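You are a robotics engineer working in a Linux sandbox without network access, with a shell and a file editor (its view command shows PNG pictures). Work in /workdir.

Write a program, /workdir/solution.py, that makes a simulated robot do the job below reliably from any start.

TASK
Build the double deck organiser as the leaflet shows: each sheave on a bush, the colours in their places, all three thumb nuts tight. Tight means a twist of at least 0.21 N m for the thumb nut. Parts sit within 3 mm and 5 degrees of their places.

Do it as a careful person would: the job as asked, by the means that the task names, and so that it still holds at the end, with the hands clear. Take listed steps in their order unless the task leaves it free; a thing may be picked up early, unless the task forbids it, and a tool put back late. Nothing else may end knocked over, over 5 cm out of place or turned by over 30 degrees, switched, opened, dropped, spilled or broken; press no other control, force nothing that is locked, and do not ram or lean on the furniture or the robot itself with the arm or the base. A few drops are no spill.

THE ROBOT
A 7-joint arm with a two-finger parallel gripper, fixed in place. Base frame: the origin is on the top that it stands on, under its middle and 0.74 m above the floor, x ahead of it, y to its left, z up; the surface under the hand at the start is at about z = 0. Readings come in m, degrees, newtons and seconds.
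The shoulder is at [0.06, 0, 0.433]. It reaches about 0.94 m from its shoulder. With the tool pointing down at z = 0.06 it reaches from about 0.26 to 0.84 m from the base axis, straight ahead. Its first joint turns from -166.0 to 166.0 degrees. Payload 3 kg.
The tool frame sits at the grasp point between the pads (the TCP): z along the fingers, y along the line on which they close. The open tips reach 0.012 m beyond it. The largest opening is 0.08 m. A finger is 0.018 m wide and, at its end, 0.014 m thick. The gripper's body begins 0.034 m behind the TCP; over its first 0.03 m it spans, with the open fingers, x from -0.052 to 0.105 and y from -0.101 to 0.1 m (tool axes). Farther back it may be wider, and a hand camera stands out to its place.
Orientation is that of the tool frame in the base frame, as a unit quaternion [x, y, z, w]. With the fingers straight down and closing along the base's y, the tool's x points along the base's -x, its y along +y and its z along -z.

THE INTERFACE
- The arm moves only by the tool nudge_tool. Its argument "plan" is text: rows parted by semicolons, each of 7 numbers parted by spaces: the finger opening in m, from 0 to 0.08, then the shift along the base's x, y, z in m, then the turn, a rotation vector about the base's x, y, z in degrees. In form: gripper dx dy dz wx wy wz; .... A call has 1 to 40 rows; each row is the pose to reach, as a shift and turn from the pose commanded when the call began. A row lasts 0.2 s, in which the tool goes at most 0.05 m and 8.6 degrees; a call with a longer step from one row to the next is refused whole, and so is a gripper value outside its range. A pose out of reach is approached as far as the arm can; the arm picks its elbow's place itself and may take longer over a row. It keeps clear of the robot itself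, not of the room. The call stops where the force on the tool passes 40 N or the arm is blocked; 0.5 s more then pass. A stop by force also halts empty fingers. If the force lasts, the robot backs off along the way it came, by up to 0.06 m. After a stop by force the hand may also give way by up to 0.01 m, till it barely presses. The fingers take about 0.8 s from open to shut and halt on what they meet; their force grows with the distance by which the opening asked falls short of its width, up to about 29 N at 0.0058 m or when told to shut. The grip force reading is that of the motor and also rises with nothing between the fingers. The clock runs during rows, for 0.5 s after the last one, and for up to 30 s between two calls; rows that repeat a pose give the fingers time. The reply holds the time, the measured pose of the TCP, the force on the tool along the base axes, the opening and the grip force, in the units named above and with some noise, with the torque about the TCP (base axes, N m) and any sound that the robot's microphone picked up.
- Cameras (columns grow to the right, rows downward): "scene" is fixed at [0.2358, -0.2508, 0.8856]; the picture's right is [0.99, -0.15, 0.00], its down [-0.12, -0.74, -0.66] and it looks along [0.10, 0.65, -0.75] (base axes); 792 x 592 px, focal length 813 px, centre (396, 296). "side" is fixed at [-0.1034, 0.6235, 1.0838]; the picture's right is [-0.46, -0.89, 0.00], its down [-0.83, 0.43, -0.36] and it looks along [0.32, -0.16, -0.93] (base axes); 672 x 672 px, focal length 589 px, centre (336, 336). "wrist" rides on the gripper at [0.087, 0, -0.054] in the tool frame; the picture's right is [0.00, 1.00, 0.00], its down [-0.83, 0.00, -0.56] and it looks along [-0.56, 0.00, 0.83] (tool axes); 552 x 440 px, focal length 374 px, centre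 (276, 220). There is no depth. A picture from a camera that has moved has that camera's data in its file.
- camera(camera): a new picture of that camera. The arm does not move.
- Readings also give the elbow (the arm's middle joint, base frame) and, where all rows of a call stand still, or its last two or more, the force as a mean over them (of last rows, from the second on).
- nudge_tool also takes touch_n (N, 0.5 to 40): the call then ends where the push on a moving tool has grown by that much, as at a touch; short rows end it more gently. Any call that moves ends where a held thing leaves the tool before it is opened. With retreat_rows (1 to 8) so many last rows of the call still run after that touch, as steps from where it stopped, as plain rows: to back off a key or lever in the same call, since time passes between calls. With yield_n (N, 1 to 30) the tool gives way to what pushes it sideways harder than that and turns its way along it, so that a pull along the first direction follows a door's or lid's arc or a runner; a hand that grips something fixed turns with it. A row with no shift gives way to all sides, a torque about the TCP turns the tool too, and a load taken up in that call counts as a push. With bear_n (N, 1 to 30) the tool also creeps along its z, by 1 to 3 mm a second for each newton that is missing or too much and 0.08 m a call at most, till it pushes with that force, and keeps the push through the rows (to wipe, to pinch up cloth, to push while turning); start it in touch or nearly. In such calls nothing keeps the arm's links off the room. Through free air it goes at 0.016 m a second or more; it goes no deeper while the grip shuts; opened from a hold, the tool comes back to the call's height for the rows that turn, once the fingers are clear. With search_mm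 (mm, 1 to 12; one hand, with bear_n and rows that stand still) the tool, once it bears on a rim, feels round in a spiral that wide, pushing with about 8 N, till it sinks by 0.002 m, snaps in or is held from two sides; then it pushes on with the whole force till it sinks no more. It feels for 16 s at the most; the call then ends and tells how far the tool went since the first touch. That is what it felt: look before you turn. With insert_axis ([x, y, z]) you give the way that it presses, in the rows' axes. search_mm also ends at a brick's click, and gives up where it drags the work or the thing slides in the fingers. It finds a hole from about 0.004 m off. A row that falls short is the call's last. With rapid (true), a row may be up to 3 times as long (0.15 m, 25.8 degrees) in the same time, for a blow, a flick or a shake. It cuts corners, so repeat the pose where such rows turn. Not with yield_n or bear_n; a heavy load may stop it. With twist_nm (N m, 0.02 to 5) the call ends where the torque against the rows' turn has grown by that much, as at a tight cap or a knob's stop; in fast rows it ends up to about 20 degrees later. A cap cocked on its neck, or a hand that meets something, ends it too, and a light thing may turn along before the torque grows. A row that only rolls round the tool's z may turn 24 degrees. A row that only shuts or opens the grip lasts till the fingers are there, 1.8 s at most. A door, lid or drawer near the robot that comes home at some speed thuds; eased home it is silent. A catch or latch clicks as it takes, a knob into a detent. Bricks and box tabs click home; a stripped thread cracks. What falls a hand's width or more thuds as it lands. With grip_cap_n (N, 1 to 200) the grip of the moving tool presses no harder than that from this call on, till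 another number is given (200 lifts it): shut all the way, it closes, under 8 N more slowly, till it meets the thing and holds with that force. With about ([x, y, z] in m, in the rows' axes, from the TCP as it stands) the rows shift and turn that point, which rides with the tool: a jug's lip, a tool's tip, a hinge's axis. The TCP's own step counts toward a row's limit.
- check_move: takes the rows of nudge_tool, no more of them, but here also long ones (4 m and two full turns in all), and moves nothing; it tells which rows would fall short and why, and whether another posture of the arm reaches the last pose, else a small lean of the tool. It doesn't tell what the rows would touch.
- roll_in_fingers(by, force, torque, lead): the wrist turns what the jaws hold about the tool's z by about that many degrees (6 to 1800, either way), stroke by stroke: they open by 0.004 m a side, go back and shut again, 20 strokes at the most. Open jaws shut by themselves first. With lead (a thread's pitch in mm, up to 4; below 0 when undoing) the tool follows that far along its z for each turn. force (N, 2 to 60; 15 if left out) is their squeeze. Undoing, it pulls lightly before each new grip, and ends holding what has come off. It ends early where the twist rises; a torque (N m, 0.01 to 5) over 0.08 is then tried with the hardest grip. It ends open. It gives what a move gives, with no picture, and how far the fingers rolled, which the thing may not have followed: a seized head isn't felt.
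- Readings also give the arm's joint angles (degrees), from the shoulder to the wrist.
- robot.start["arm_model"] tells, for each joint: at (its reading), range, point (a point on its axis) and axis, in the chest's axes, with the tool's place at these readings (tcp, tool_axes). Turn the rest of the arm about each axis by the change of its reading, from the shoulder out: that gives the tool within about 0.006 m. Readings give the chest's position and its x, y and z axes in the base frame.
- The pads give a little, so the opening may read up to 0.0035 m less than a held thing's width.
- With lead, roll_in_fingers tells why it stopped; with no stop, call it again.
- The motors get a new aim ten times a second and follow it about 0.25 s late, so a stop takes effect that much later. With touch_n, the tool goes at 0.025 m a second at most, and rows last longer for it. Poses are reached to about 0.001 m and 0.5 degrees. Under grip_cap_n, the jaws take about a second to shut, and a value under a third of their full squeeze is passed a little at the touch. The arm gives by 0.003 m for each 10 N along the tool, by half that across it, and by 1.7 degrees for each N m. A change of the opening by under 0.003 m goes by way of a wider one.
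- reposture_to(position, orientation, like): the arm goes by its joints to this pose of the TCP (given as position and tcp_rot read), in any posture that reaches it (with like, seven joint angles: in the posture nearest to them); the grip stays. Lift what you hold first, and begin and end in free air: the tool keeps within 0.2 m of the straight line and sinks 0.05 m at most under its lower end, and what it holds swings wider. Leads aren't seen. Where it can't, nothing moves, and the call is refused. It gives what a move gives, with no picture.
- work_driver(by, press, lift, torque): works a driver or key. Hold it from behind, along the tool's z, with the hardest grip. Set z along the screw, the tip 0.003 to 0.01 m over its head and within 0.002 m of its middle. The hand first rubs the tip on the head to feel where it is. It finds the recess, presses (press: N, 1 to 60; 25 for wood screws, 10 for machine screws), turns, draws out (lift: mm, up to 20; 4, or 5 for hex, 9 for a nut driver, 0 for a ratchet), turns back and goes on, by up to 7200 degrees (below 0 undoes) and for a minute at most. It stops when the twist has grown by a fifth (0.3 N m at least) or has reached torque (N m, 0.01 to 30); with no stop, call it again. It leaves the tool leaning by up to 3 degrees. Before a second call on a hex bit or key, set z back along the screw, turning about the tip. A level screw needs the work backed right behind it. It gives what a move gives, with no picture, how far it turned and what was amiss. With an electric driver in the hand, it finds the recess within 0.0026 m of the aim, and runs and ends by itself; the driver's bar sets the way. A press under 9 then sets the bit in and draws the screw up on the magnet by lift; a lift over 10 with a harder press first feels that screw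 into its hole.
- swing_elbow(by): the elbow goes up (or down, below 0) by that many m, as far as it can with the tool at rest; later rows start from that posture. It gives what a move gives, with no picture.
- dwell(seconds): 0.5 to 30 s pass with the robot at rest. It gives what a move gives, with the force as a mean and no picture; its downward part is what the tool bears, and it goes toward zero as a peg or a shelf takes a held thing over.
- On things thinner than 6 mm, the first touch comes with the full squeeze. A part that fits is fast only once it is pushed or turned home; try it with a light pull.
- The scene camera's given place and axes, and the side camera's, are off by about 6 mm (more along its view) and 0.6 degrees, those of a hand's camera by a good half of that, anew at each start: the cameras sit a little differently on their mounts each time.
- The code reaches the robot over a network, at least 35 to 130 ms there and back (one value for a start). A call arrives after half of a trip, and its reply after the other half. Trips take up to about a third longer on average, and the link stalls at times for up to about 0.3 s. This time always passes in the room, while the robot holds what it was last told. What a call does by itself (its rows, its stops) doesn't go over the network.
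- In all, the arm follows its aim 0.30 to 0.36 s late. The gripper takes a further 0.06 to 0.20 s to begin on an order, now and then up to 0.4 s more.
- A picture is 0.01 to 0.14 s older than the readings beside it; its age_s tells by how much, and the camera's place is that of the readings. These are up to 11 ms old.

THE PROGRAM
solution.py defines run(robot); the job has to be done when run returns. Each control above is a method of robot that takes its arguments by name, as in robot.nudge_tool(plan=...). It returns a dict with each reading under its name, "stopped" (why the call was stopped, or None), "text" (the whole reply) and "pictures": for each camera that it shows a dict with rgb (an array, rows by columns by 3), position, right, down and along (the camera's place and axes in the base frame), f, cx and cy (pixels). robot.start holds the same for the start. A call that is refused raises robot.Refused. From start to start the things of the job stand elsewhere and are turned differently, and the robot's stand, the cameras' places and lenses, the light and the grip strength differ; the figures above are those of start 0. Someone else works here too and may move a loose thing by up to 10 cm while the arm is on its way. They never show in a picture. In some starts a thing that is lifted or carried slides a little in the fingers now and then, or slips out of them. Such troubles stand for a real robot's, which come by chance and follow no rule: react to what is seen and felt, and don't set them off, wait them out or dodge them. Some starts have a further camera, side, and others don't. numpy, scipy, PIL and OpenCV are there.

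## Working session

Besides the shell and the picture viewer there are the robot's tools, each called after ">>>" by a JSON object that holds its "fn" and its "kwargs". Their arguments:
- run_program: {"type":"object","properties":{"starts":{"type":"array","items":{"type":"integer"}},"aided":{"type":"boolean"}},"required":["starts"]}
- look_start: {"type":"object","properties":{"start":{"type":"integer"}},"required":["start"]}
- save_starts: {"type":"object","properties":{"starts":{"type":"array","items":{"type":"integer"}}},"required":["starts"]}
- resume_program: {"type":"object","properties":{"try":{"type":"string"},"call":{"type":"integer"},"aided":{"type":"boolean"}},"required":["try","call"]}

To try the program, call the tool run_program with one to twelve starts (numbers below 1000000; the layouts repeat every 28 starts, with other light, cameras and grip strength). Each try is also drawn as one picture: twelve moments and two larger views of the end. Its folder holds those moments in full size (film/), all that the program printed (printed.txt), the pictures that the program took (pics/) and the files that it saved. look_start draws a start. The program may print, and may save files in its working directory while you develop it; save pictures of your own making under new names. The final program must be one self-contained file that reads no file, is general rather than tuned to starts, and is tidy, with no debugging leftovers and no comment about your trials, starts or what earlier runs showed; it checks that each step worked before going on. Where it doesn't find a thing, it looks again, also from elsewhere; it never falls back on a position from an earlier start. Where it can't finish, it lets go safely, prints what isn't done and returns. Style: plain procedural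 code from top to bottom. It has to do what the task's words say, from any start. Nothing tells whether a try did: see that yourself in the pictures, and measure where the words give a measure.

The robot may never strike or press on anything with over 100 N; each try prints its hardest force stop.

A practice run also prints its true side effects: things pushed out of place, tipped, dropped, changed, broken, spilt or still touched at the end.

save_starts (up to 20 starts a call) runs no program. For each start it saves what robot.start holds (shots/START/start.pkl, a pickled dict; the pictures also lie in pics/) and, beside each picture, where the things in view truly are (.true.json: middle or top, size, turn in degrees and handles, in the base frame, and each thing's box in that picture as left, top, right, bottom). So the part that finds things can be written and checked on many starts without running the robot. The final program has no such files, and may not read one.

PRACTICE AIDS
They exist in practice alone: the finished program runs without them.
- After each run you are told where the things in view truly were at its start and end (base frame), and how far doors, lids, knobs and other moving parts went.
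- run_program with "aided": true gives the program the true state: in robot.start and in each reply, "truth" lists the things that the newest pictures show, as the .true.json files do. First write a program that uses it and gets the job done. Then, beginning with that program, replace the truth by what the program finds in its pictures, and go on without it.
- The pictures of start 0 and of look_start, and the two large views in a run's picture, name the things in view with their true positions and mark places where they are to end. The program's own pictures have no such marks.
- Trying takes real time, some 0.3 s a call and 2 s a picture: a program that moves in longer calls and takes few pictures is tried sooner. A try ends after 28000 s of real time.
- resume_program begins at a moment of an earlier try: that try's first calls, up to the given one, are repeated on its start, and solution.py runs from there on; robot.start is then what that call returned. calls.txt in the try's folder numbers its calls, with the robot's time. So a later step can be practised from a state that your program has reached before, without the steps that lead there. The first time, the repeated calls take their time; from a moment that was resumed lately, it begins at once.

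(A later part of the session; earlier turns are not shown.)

```bash
cd /workdir; awk '$2>1380' runs/034_start209/calls.txt | awk '{printf "%s:%s ", $2,substr($4,1,3)}' | cut -c1-2500; echo; grep -B4 -A6 "arm was blocked" runs/03*/log.txt | grep -v "^--" | cut -c6-230 | head -60
```

```text
1384.3:nud 1388.9:nud 1394.1:nud 1395.7:nud 1395.8:cam 1396.0:che 1400.6:nud 1405.0:nud 1405.1:cam 1405.4:che 1408.6:nud 1408.7:cam 1429.9:che 1432.5:nud 1432.6:cam 1432.8:che 1435.6:nud 1435.8:cam 1436.0:che 1437.4:nud 1437.5:cam 1460.3:che 1463.9:nud 1464.0:cam 1464.3:che 1467.6:nud 1467.8:cam 1468.0:che 1471.4:nud 1474.5:nud 1474.6:cam 1496.3:nud 1496.6:che 1501.0:nud 1501.1:cam 1501.3:che 1505.1:nud 1505.2:cam 1505.5:che 1508.8:nud 1509.0:cam 1525.8:che 1527.2:nud 1527.3:cam 1527.5:che 1530.7:nud 1530.8:cam 1531.0:che 1533.6:nud 1533.7:cam 1549.9:che 1553.1:nud 1553.2:cam 1553.4:che 1556.8:nud 1556.9:cam 1557.2:che 1559.7:nud 1559.8:cam 1577.4:che 1580.0:nud 1580.1:cam 1580.3:che 1583.7:nud 1583.8:cam 1584.1:che 1587.0:nud 1587.2:cam 1604.0:che 1609.1:nud 1609.2:cam 1609.5:che 1612.7:nud 1612.8:cam 1613.0:che 1616.2:nud 1616.3:cam 1636.1:che 1639.7:nud 1643.2:nud 1643.4:cam 1643.6:che 1646.2:nud 1646.3:cam 1646.6:che 1649.0:nud 1649.1:cam 1664.5:che 1668.3:nud 1668.4:cam 1670.3:nud 1673.7:nud 1681.3:rep 1681.4:che 1685.2:nud 1685.3:cam 1685.8:che 1689.0:nud 1689.0:cam 1705.3:che 1709.0:nud 1711.9:nud 1718.1:nud 1718.2:cam 1718.5:che 1719.6:nud 1723.6:nud 1727.4:nud 1728.6:nud 1728.7:cam 1729.0:che 1733.2:nud 1737.2:nud 1741.1:nud 1742.7:nud 1742.8:cam 1759.7:che 1761.1:nud 1766.3:nud 1770.8:nud 1776.0:nud 1777.6:nud 1777.7:cam 1777.9:che 1782.5:nud 1786.9:nud 1787.0:cam 1787.2:che 1790.5:nud 1790.6:cam 1811.5:che 1814.0:nud 1814.1:cam 1814.3:che 1817.1:nud 1817.2:cam 1817.4:che 1819.6:nud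 1819.7:cam 1835.3:che 1841.3:nud 1841.4:cam 1841.6:che 1845.0:nud 1845.1:cam 1845.3:che 1848.7:nud 1851.9:nud 1852.0:cam 

030_start26/log.txt-  596 nudge 12  t952/1112 [0.4248, -0.3754, 0.1502] F[0.1, -0.5, -1.1] o0.0801 j3 -32 j7 -74 el 0.67  
030_start26/log.txt-  597 nudge 12  t957/1114 [0.4247, -0.3749, 0.1505] F[0.5, 0.3, -0.7] o0.0801 j3 60 j7 -88 el 0.52  
030_start26/log.txt-  598 nudge 15  t961/1116 [0.7021, -0.3897, 0.1034] F[0.0, 0.5, -0.2] o0.0801 j3 56 j7 -98 el 0.42  
030_start26/log.txt-#85 grip name=bush cost=25.0 width=0.015 opening=0.08 square=False pose=[  0.702   -0.3896   0.0176 149.8529  -0.      50.    ]
030_start26/log.txt:  599 nudge 5 {'touch_n': 6.0} t964/1117 [0.7016, -0.39, 0.0534] F[-0.4, 0.1, 0.4] o0.0801 j3 50 j7 -89 el 0.41 stopped in row 5: the arm was blocked; the commanded pose is now the measured one 
030_start26/log.txt-  600 nudge 4  t965/1118 [0.7005, -0.3901, 0.1026] F[0.6, -0.2, 0.5] o0.0801 j3 51 j7 -90 el 0.44  
030_start26/log.txt-  601 nudge 2  t966/1119 [0.701, -0.3893, 0.1199] F[-0.1, 0.1, 0.4] o0.0801 j3 51 j7 -91 el 0.46  
030_start26/log.txt-  602 swing 1 {'by': 0.25} t968/1120 [0.7011, -0.3898, 0.1201] F[-0.5, 0.9, -0.5] o0.0801 j3 24 j7 -55 el 0.51  OUT
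030_start26/log.txt-  604 nudge 14  t972/1122 [0.4246, -0.3765, 0.1498] F[-0.2, -0.3, 0.1] o0.0801 j3 60 j7 -89 el 0.52  
030_start26/log.txt-  605 nudge 13  t975/1123 [0.4258, -0.3744, 0.1501] F[0.3, -0.5, 1.0] o0.0801 j3 71 j7 -67 el 0.53  
030_start26/log.txt-  606 nudge 13  t979/1125 [0.4251, -0.3735, 0.1498] F[-0.3, 0.1, 0.5] o0.0801 j3 75 j7 -27 el 0.48  
030_start26/log.txt-  654 nudge 16  t1095/1242 [0.4253, -0.3744, 0.1499] F[-0.7, 0.9, 0.2] o0.0797 j3 52 j7 -70 el 0.60  
030_start26/log.txt-  655 nudge 14  t1098/1244 [0.6998, -0.3876, 0.103] F[0.8, -0.2, 0.2] o0.0797 j3 41 j7 -98 el 0.47  
030_start26/log.txt-#92 grip name=bush cost=24.8 width=0.015 opening=0.08 square=False pose=[  0.6985  -0.3872   0.0179 150.4081   0.      43.    ]
030_start26/log.txt-  656 nudge 5 {'touch_n': 6.0} t1102/1246 [0.6989, -0.3874, 0.0371] F[0.1, 0.4, 0.4] o0.0797 j3 40 j7 -95 el 0.42  
030_start26/log.txt:  657 nudge 6 {'touch_n': 4.0} t1103/1246 [0.7003, -0.3892, 0.0374] F[0.2, -0.8, -0.5] o0.0797 j3 40 j7 -95 el 0.42 stopped in row 4: the arm was blocked; the commanded pose is now the measured one 
030_start26/log.txt-  658 nudge 5  t1105/1248 [0.6999, -0.3881, 0.1018] F[-0.2, -0.3, -0.1] o0.0797 j3 40 j7 -97 el 0.47  
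030_start26/log.txt-  659 nudge 2  t1106/1248 [0.7002, -0.3888, 0.1193] F[0.7, -0.4, 0.2] o0.0797 j3 40 j7 -98 el 0.48  
030_start26/log.txt-  660 swing 1 {'by': 0.25} t1108/1250 [0.7011, -0.3882, 0.1194] F[0.7, -0.9, -0.4] o0.0797 j3 20 j7 -80 el 0.51  OUT
030_start26/log.txt-  662 nudge 14  t1111/1252 [0.4249, -0.3745, 0.1495] F[-0.1, -0.7, -0.6] o0.0797 j3 56 j7 -86 el 0.57  
030_start26/log.txt-  663 nudge 15  t1115/1254 [0.4253, -0.3748, 0.1504] F[0.8, 0.3, 0.3] o0.0797 j3 63 j7 -59 el 0.60  
030_start26/log.txt-  664 nudge 14  t1119/1255 [0.4244, -0.3742, 0.1503] F[-0.9, 0.3, 0.8] o0.0797 j3 65 j7 -15 el 0.57  
030_start26/log.txt-  677 nudge 16  t1145/1281 [0.4254, -0.3743, 0.1505] F[-0.6, 0.1, 0.3] o0.0501 j3 2 j7 -58 el 0.68  
030_start26/log.txt-  678 nudge 16  t1149/1283 [0.4249, -0.374, 0.1503] F[-0.3, 0.0, 0.2] o0.0501 j3 60 j7 -89 el 0.52  
030_start26/log.txt-  679 nudge 15  t1153/1284 [0.7014, -0.3723, 0.1024] F[0.0, -0.5, -0.3] o0.0501 j3 56 j7 -96 el 0.42  
030_start26/log.txt-#94 grip name=bush cost=25.2 width=0.015 opening=0.05 square=False pose=[  0.702   -0.3724   0.0177 150.8446  -0.      50.    ]
030_start26/log.txt:  680 nudge 5 {'touch_n': 6.0} t1156/1286 [0.702, -0.3731, 0.051] F[0.1, 0.1, 0.6] o0.0501 j3 51 j7 -89 el 0.41 stopped in row 5: the arm was blocked (forearm on something outside); the commanded pose is n
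030_start26/log.txt-  681 nudge 4  t1158/1287 [0.7026, -0.373, 0.1029] F[-0.5, -0.5, -0.3] o0.0501 j3 52 j7 -90 el 0.45  
030_start26/log.txt-  682 nudge 2  t1159/1288 [0.7017, -0.3734, 0.1201] F[0.3, -0.5, -0.4] o0.0501 j3 52 j7 -90 el 0.46  
030_start26/log.txt-  683 swing 1 {'by': 0.25} t1161/1289 [0.702, -0.3734, 0.1204] F[-0.4, -0.4, 0.3] o0.0501 j3 21 j7 -46 el 0.52  OUT
030_start26/log.txt-  685 nudge 14  t1165/1291 [0.4256, -0.3738, 0.1499] F[0.1, -0.5, -0.1] o0.0501 j3 60 j7 -89 el 0.51  
030_start26/log.txt-  686 nudge 15  t1168/1293 [0.4257, -0.3742, 0.1497] F[0.6, -1.4, -0.1] o0.0501 j3 72 j7 -59 el 0.52  
030_start26/log.txt-  687 nudge 14  t1172/1294 [0.4251, -0.374, 0.149] F[-0.9, -0.1, 0.0] o0.0501 j3 76 j7 -13 el 0.47  
030_start26/log.txt-  700 nudge 15  t1202/1320 [0.424, -0.3744, 0.1504] F[0.4, -0.1, 0.5] o0.0501 j3 61 j7 -85 el 0.52  
030_start26/log.txt-  701 nudge 14  t1206/1322 [0.692, -0.3825, 0.1021] F[1.5, 0.2, 0.6] o0.0501 j3 57 j7 -92 el 0.43  
030_start26/log.txt-  702 nudge 1  t1207/1323 [0.692, -0.3825, 0.102] F[-0.6, 0.6, 0.5] o0.0797 j3 57 j7 -92 el 0.43  
030_start26/log.txt-#96 grip name=bush cost=26.4 width=0.015 opening=0.08 square=False pose=[  0.6929  -0.383    0.0176 145.8417   0.      50.    ]
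030_start26/log.txt:  703 nudge 5 {'touch_n': 6.0} t1211/1324 [0.6927, -0.38, 0.0544] F[-0.3, -0.1, -0.3] o0.0797 j3 50 j7 -81 el 0.42 stopped in row 5: the arm was blocked; the commanded pose is now the measured one 
030_start26/log.txt-  704 nudge 4  t1213/1325 [0.6918, -0.3797, 0.1033] F[-0.2, 0.4, -0.6] o0.0797 j3 51 j7 -82 el 0.46  
030_start26/log.txt-  705 nudge 2  t1214/1326 [0.6929, -0.38, 0.1203] F[-0.3, 1.0, 0.1] o0.0797 j3 51 j7 -83 el 0.47  
030_start26/log.txt-  706 swing 1 {'by': 0.25} t1216/1327 [0.6931, -0.3799, 0.1202] F[-1.6, -0.2, -0.6] o0.0797 j3 18 j7 -42 el 0.54  OUT
030_start26/log.txt-  708 nudge 14  t1220/1329 [0.4244, -0.3754, 0.1491] F[-0.9, 0.2, -0.1] o0.0797 j3 61 j7 -87 el 0.51  
030_start26/log.txt-  709 nudge 15  t1223/1330 [0.4252, -0.3742, 0.1496] F[-0.7, 0.1, 0.0] o0.0797 j3 73 j7 -58 el 0.52  
030_start26/log.txt-  710 nudge 14  t1227/1332 [0.4256, -0.3751, 0.1499] F[0.4, 0.3, 0.2] o0.0797 j3 77 j7 -13 el 0.46  
030_start26/log.txt-  758 nudge 16  t1341/1445 [0.4245, -0.3744, 0.1497] F[0.0, -0.3, 0.0] o0.0273 j3 1 j7 -58 el 0.68  
030_start26/log.txt-  759 nudge 16  t1345/1448 [0.4244, -0.3748, 0.1497] F[0.5, 0.2, 0.0] o0.0273 j3 60 j7 -91 el 0.51  
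030_start26/log.txt-  760 nudge 15  t1349/1449 [0.705, -0.3547, 0.103] F[-0.4, 0.3, -0.1] o0.0273 j3 58 j7 -95 el 0.42  
030_start26/log.txt-#103 grip name=bush cost=22.7 width=0.015 opening=0.027 square=False pose=[  0.7058  -0.3537   0.0178 151.7973   0.      50.    ]
030_start26/log.txt:  761 nudge 5 {'touch_n': 6.0} t1353/1451 [0.7025, -0.3461, 0.051] F[0.0, -1.0, 0.0] o0.0273 j3 51 j7 -85 el 0.41 stopped in row 5: the arm was blocked (forearm on something outside); the commanded pose is
030_start26/log.txt-  762 nudge 4  t1354/1452 [0.7027, -0.3459, 0.1026] F[0.2, 0.8, 0.5] o0.0273 j3 52 j7 -86 el 0.45  
030_start26/log.txt-  763 nudge 2  t1356/1453 [0.7028, -0.3463, 0.1204] F[0.6, -0.6, -0.4] o0.0273 j3 52 j7 -87 el 0.47  
030_start26/log.txt-  764 swing 1 {'by': 0.25} t1358/1454 [0.7023, -0.347, 0.1204] F[-0.3, -0.4, 0.2] o0.0273 j3 17 j7 -35 el 0.54  OUT
030_start26/log.txt-  766 nudge 15  t1362/1457 [0.4247, -0.3741, 0.1493] F[0.2, 0.5, 0.2] o0.0273 j3 60 j7 -91 el 0.51  
030_start26/log.txt-  767 nudge 15  t1365/1459 [0.4242, -0.3741, 0.15] F[0.3, -0.3, -0.1] o0.0273 j3 73 j7 -62 el 0.52  
030_start26/log.txt-  768 nudge 15  t1369/1461 [0.4244, -0.3747, 0.1501] F[0.5, 0.8, -1.0] o0.0273 j3 77 j7 -13 el 0.46  
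030_start26/log.txt-  782 nudge 14  t1402/1493 [0.698, -0.3667, 0.1022] F[0.1, -0.1, 1.0] o0.0273 j3 43 j7 -97 el 0.47  
030_start26/log.txt-  783 nudge 1  t1403/1494 [0.6979, -0.3668, 0.1022] F[0.0, 0.4, 0.7] o0.0506 j3 43 j7 -97 el 0.47  
030_start26/log.txt-#105 grip name=bush cost=23.7 width=0.015 opening=0.05 square=False pose=[  0.6985  -0.3666   0.018  151.8289  -0.      43.    ]
030_start26/log.txt-  784 nudge 5 {'touch_n': 6.0} t1406/1495 [0.6996, -0.3659, 0.0377] F[-0.5, -0.3, 0.4] o0.0506 j3 41 j7 -94 el 0.43  
030_start26/log.txt:  785 nudge 6 {'touch_n': 4.0} t1409/1497 [0.6955, -0.3596, 0.0376] F[-0.6, -0.1, -0.6] o0.0506 j3 42 j7 -91 el 0.43 stopped in row 5: the arm was blocked (forearm on something outside); the commanded pose
```

```bash
cd /workdir; ls; wc -l src/*.py; cat fin.sh mk.sh ed.py
```

```text
__pycache__
base0.npy
base1.npy
base13.npy
base19.npy
base3.npy
base7.npy
cal.pkl
calib0.py
conv.py
dev.py
e1.py
ed.py
f1.py
f2.py
f3.py
fin.sh
lib0.py
lib1.py
lint.py
mech1.py
mk.sh
mkd.sh
mont.py
pics
r1.py
r10.py
r11.py
r12.py
r13.py
r14.py
r15.py
r16.py
r17.py
r18.py
r19.py
r2.py
r20.py
r21.py
r22.py
r23.py
r24.py
r25.py
r26.py
r27.py
r28.py
r29.py
r3.py
r30.py
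r31.py
r32.py
r33.py
r34.py
r35.py
r36.py
r4.py
r5.py
r6.py
r7.py
r8.py
r9.py
runs
sd.sh
shots
sm.sh
solution.py
src
src_v1
src_v2
start0
sv.py
t.py
t2.py
t3.py
t4.py
t5.py
t6.py
t7.py
t8.py
t9.py
u1.py
u2.py
u3.py
u4.py
u5.py
u6.py
u7.py
u8.py
v
    85 src/a_head.py
   121 src/b_move.py
    94 src/c_pic.py
   126 src/d_cal.py
   150 src/e_parts.py
   248 src/f_room.py
    51 src/g_survey.py
   209 src/g_tumble.py
   404 src/h_plan.py
   556 src/i_work.py
    51 src/z_collect.py
    55 src/z_dev.py
    37 src/z_dragprobe.py
    27 src/z_drop.py
    29 src/z_nut.py
    42 src/z_probe.py
    33 src/z_reach.py
     5 src/z_short.py
  2323 total
#!/bin/bash
cd /workdir; cat src/[a-y]_*.py | grep -v '^ *trace(job' > solution.py; python3 -m py_compile solution.py; python3 lint.py; wc -l solution.py
#!/bin/bash
cd /workdir; cat src/[a-y]_*.py src/z_dev.py > solution.py; python3 -m py_compile solution.py && python3 -m pyflakes solution.py 2>/dev/null; wc -l solution.py
def sub(p, old, new):
    p='/workdir/src/'+p+'.py'; s=open(p).read(); assert s.count(old)==1, (p, s.count(old), old); open(p,'w').write(s.replace(old,new))
def between(p, first, nxt, new):
    p='/workdir/src/'+p+'.py'; s=open(p).read(); i=s.index(first); j=s.index(nxt,i+1) if nxt else len(s); open(p,'w').write(s[:i]+new+s[j:])
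```

```bash
cd /workdir; cat src/a_head.py src/b_move.py
```

```text
"""Build the double deck organiser: bushes, sheaves, two plates and three thumb nuts.

The wrist camera finds the base, the parts and what stands in the way. Each part is
looked at closely, gripped, felt onto its stud and checked before the next one. A part
that has fallen is searched for, set upright on a clear spot and taken from there.

Lengths are in metres and angles in degrees. A pose is (x, y, z, yaw, roll, tilt): the
tool points down, turned by yaw; roll lifts one finger, and tilt leans the tool about the
line on which the fingers close. A part has its middle "at" and "axes", with z along its bore.
"""
import cv2
import numpy as np
from scipy import ndimage
from scipy.optimize import least_squares
from scipy.spatial.transform import Rotation

UP = np.array([0.0, 0.0, 1.0])
TOOL_DOWN = np.diag([-1.0, 1.0, -1.0])

# The base, in its own frame: x along the studs toward the orange label.
WOOD = (0.119, 0.039, 0.016)  # half length, half width, top
BED = (0.0946, 0.0246, 0.022)
BED_EDGE = (0.0178, 0.0203)  # heights of its outline on a side that faces the camera, and on one that does not
LABEL_X = 0.108
STUDS = (0.062, 0.0, -0.062)
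STUD_TOP = 0.080

CAMERA_IN_TOOL = np.array([0.0866, 0.0, -0.0532])
CAMERA_AXES = np.array([[0.0, -0.8262, -0.5634], [1.0, 0.0, 0.0], [0.0, -0.5634, 0.8262]])
YAW_RANGE = (-100.0, 190.0)  # what the last joint allows, counted from the tool's bearing
HIGH, NEAR = 0.40, 0.36  # height and radius at which the arm may swing before it knows the room

WIDE_LOOKS = ((-0.42, 0.14, 0.45, -30, 5), (-0.33, 0.17, 0.45, -5, 3), (-0.28, 0.06, 0.46, -10, 20),
              (-0.12, -0.19, 0.46, 0, 25), (0.10, -0.20, 0.46, 0, 25), (0.10, 0.03, 0.46, 0, 25),
              (-0.12, 0.03, 0.46, 0, 25), (0.0, 0.17, 0.44, 10, 0), (0.14, -0.16, 0.45, 90, 12),
              (-0.04, -0.16, 0.46, 175, 15), (0.14, 0.0, 0.45, 80, 12))
CLOSE_LOOKS = ((0.0, 0.0, 0.30, 90, 15), (-0.02, 0.0, 0.22, 90, 10), (0.0, 0.0, 0.22, 45, 5),
               (0.0, 0.0, 0.24, 0, 25), (0.0, 0.0, 0.22, -40, 5), (0.0, 0.0, 0.19, -85, 0), (0.0, 0.0, 0.19, 95, 0))

RINGS = {"bush": (0.010, 0.0045, 0.015), "sheave": (0.025, 0.0105, 0.014),
         "nut": (0.014, 0.004, 0.015)}  # radius, bore radius, height
PLATE = (0.095, 0.020, 0.006)  # half length, half width, thickness
PLATE_HOLE = 0.005
COLLAR = (0.009, 0.005)  # under the nut's head: radius, height
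WIDTH = {"plate": 2 * PLATE[1], **{kind: 2 * sizes[0] for kind, sizes in RINGS.items()}}
HEIGHT = {"plate": PLATE[2], **{kind: sizes[2] for kind, sizes in RINGS.items()}}
CHAMFERS = {"bush": 0.0012, "sheave": 0.0008, "nut": 0.0004, "plate": 0.0008}  # edges show so far below the top
RACK_TOP = 0.014
HUES = {"red": 0.0, "yellow": 45.0, "green": 135.0, "blue": 215.0}
LOOKS_LIKE = {"bush": "yellow sheave", "nut": "white sheave"}
CELL = 0.002
BOARD_TOP, BOARD_DEPTH = 0.29, 0.19  # a leaflet's easel; what stands behind it cannot be seen
STAND = ((-0.20, -0.135, 0.06), (0.146, 0.212, 0.102))  # corners of the slab under the robot
COLUMN = 0.085  # radius of the robot under its shoulder
WALL_GAP = 0.011  # from the table's edge to the wall behind it
WORK_AREA = (0.43, 0.48)  # how far from the base its parts can lie

# The hand, in the tool's frame: corners of boxes, and how thick a finger is up from its tip.
HAND = (((-0.022, -0.104, -0.100), (0.022, 0.101, -0.035)), ((-0.032, -0.075, -0.100), (0.032, 0.075, -0.060)),
        ((-0.052, -0.016, -0.085), (-0.030, 0.016, -0.045)), ((0.030, -0.012, -0.100), (0.090, 0.012, -0.075)),
        ((-0.030, -0.085, -0.150), (0.030, -0.040, -0.105)))
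CAMERA_BODY = ((-0.016, -0.011, -0.030), (0.016, 0.013, -0.002))
FINGER = ((0.012, 0.016), (0.0, 0.019), (-0.012, 0.023), (-0.024, 0.026))
TIP = 0.012
PAD = 0.006  # the point of the pads that is put on a part lies so far from the tips
SHOULDER = np.array([0.06, 0.0, 0.433])
EASY_REACH, FULL_REACH = (0.25, 0.68), (0.205, 0.716)  # from the shoulder to the wrist
MARGINS = (0.0008, 0.002, 0.004, 0.006, 0.008, 0.012)  # the least is only for a drag, which feels its way
HOVER = 0.085
TILTS = (0, 6, -6, 12, -12, 18, -18, 25, -25, 35, 43, 50)
ROLLS = (0, 6, -6, 12, -12, 20, -20, 28, -28)
STEEP_TILTS = (-32, -38, -44, 58, 66)  # these and the next only with a finger tip on top of a part
STEEP_ROLLS = (36, -36, 44, -44, 50, -50, 54, -54)
DRAGS = (0.012, 0.024, 0.036, 0.048)
TABLE_FRICTION = 0.35

# From the leaflet: each layer's parts from the orange label on, and the height at which they sit.
LAYERS = ((("bush",) * 3, 0.022), (("red sheave", "white sheave", "green sheave"), 0.022), (("middle plate",), 0.037),
          (("bush",) * 3, 0.043), (("yellow sheave", "blue sheave", "black sheave"), 0.043), (("cover plate",), 0.058),
          (("nut",) * 3, 0.064))
LOWEST_TCP = STUD_TOP - 0.0335  # keeps the palm off the stud
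NUT_START = 0.072
PITCH = 1.25
SEATING_TWIST = 0.18
TWISTS = (0.36, 0.36, 0.33, 0.30, 0.27, 0.25)  # N m, the lower ones for fingers that slip on the nut


# ---------------------------------------------------------------- moving the arm

def turn_z(angle):
    return Rotation.from_euler("z", angle, degrees=True).as_matrix()


def tool_axes(pose):
    """Rotation matrix of the tool at a pose, or matrices at an array of poses."""
    return Rotation.from_euler("ZXY", np.asarray(pose)[..., 3:], degrees=True).as_matrix() @ TOOL_DOWN


def bearing(point):
    return np.degrees(np.arctan2(point[1], point[0]))


def wrap(angle):
    return (angle + 180.0) % 360.0 - 180.0


def yaw_within_range(yaw, point):
    """The same yaw, counted so that the last joint stays nearest to its middle."""
    middle = bearing(point) + np.mean(YAW_RANGE)
    return middle + wrap(yaw - middle)


def yaws_round(point, first, step):
    """The yaws that the last joint allows at a point, in steps from the first."""
    yaws = yaw_within_range(first + np.arange(0.0, 360.0, step), point)
    return yaws[abs(yaws - bearing(point) - np.mean(YAW_RANGE)) < np.ptp(YAW_RANGE) / 2]


def turned_poses(yaws, rolls, tilts):
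    """Poses at the origin with every combination of these angles."""
    angles = np.stack(np.meshgrid(yaws, rolls, tilts), axis=-1).reshape(-1, 3)
    return np.column_stack([np.zeros(angles.shape), angles])


def shifted(pose, shift):
    return pose + np.r_[shift, 0.0, 0.0, 0.0]


def measured_axes(job):
    return Rotation.from_quat(job["reading"]["tcp_rot"]).as_matrix()


def adopt_measured_pose(job):
    """After a stop the commanded pose is no longer the one asked for."""
    reading = job["reading"]
    axes = measured_axes(job)
    yaw, roll, tilt = Rotation.from_matrix(axes @ TOOL_DOWN).as_euler("ZXY", degrees=True)
    by_joint = bearing(reading["position"]) - reading["joint angles"][6]
    job["pose"] = np.r_[reading["position"], by_joint + wrap(yaw - by_joint), roll, tilt]
    job["axes"] = axes
    job["settled"] = 1


def between(start, goal, shares):
    """Poses on the way from start to goal; long ways bend round the robot's stand."""
    shares = np.asarray(shares)[:, None]
    poses = start + shares * (goal - start)
    ends = np.array([[np.hypot(*p[:2]), np.radians(bearing(p))] for p in (start, goal)])
    if abs(ends[1, 1] - ends[0, 1]) > 0.35:
        radius, angle = (ends[0] + shares * (ends[1] - ends[0])).T
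        poses[:, 0], poses[:, 1] = radius * np.cos(angle), radius * np.sin(angle)
    return poses


def plan_text(job, poses):
    turns = Rotation.from_matrix(tool_axes(poses) @ job["axes"].T).as_rotvec(degrees=True)
    for before, turn in zip(turns, turns[1:]):
        if np.linalg.norm(turn - before) > 180:  # carry on past half a turn
            turn *= 1 - 360 / np.linalg.norm(turn)
    rows = np.column_stack([np.full(len(poses), job["opening"]), poses[:, :3] - job["pose"][:3], turns])
    return ";".join(" ".join(f"{value:.5f}" for value in row) for row in rows)


def send(job, poses, **options):
    """Run one call of rows. True if it ran to its end."""
    reading = job["robot"].nudge_tool(plan=plan_text(job, poses), **options)
    job["reading"] = reading
    miss = np.array(reading["position"]) - poses[-1, :3]
    if reading["stopped"] or "out of reach" in reading["text"]:
        adopt_measured_pose(job)
        return False
    moved = np.linalg.norm(poses[-1] - job["pose"]) > 1e-6
    job["pose"], job["axes"] = poses[-1].copy(), tool_axes(poses[-1])
    if moved and np.linalg.norm(reading["force"]) < 3.0 and np.linalg.norm(miss) < 0.008:
        job["settled"] = min(job["settled"] + 1, 6)
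        job["pose"][:3] += miss / job["settled"]
    return True


def move(job, goal, step=0.04, **options):
    """Go to a pose, starting and ending softly. True if nothing stopped the arm."""
    start = job["pose"].copy()
    way = between(start, goal, np.linspace(0, 1, 9))
    length = np.linalg.norm(np.diff(way[:, :3], axis=0), axis=1).max() * 8
    turn = np.linalg.norm(goal[3:] - start[3:])
    count = int(max(2, np.ceil(1.5 * max(length / step, turn / 7.5))))
    shares = np.arange(1, count + 1) / count
    poses = between(start, goal, shares ** 2 * (3 - 2 * shares))
    calls = int(np.ceil(max(count / 38, turn / 110)))
    return all(send(job, rows, **options) for rows in np.array_split(poses, calls))


def set_fingers(job, opening):
    job["opening"] = opening
    send(job, job["pose"][None])
    return job["reading"]["opening"]


def objection(job, waypoints):
    """Why the arm cannot follow these poses from where it is; empty if it can."""
    ends = [job["pose"], *waypoints]
    poses = []
    for start, goal in zip(ends, ends[1:]):
        count = 1 + int(max(np.linalg.norm(goal[:3] - start[:3]) / 0.15, abs(goal[3] - start[3]) / 50))
        poses.extend(between(start, goal, np.arange(1, count + 1) / count))
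    return job["robot"].check_move(plan=plan_text(job, np.array(poses))).get("would fall short", "")
```

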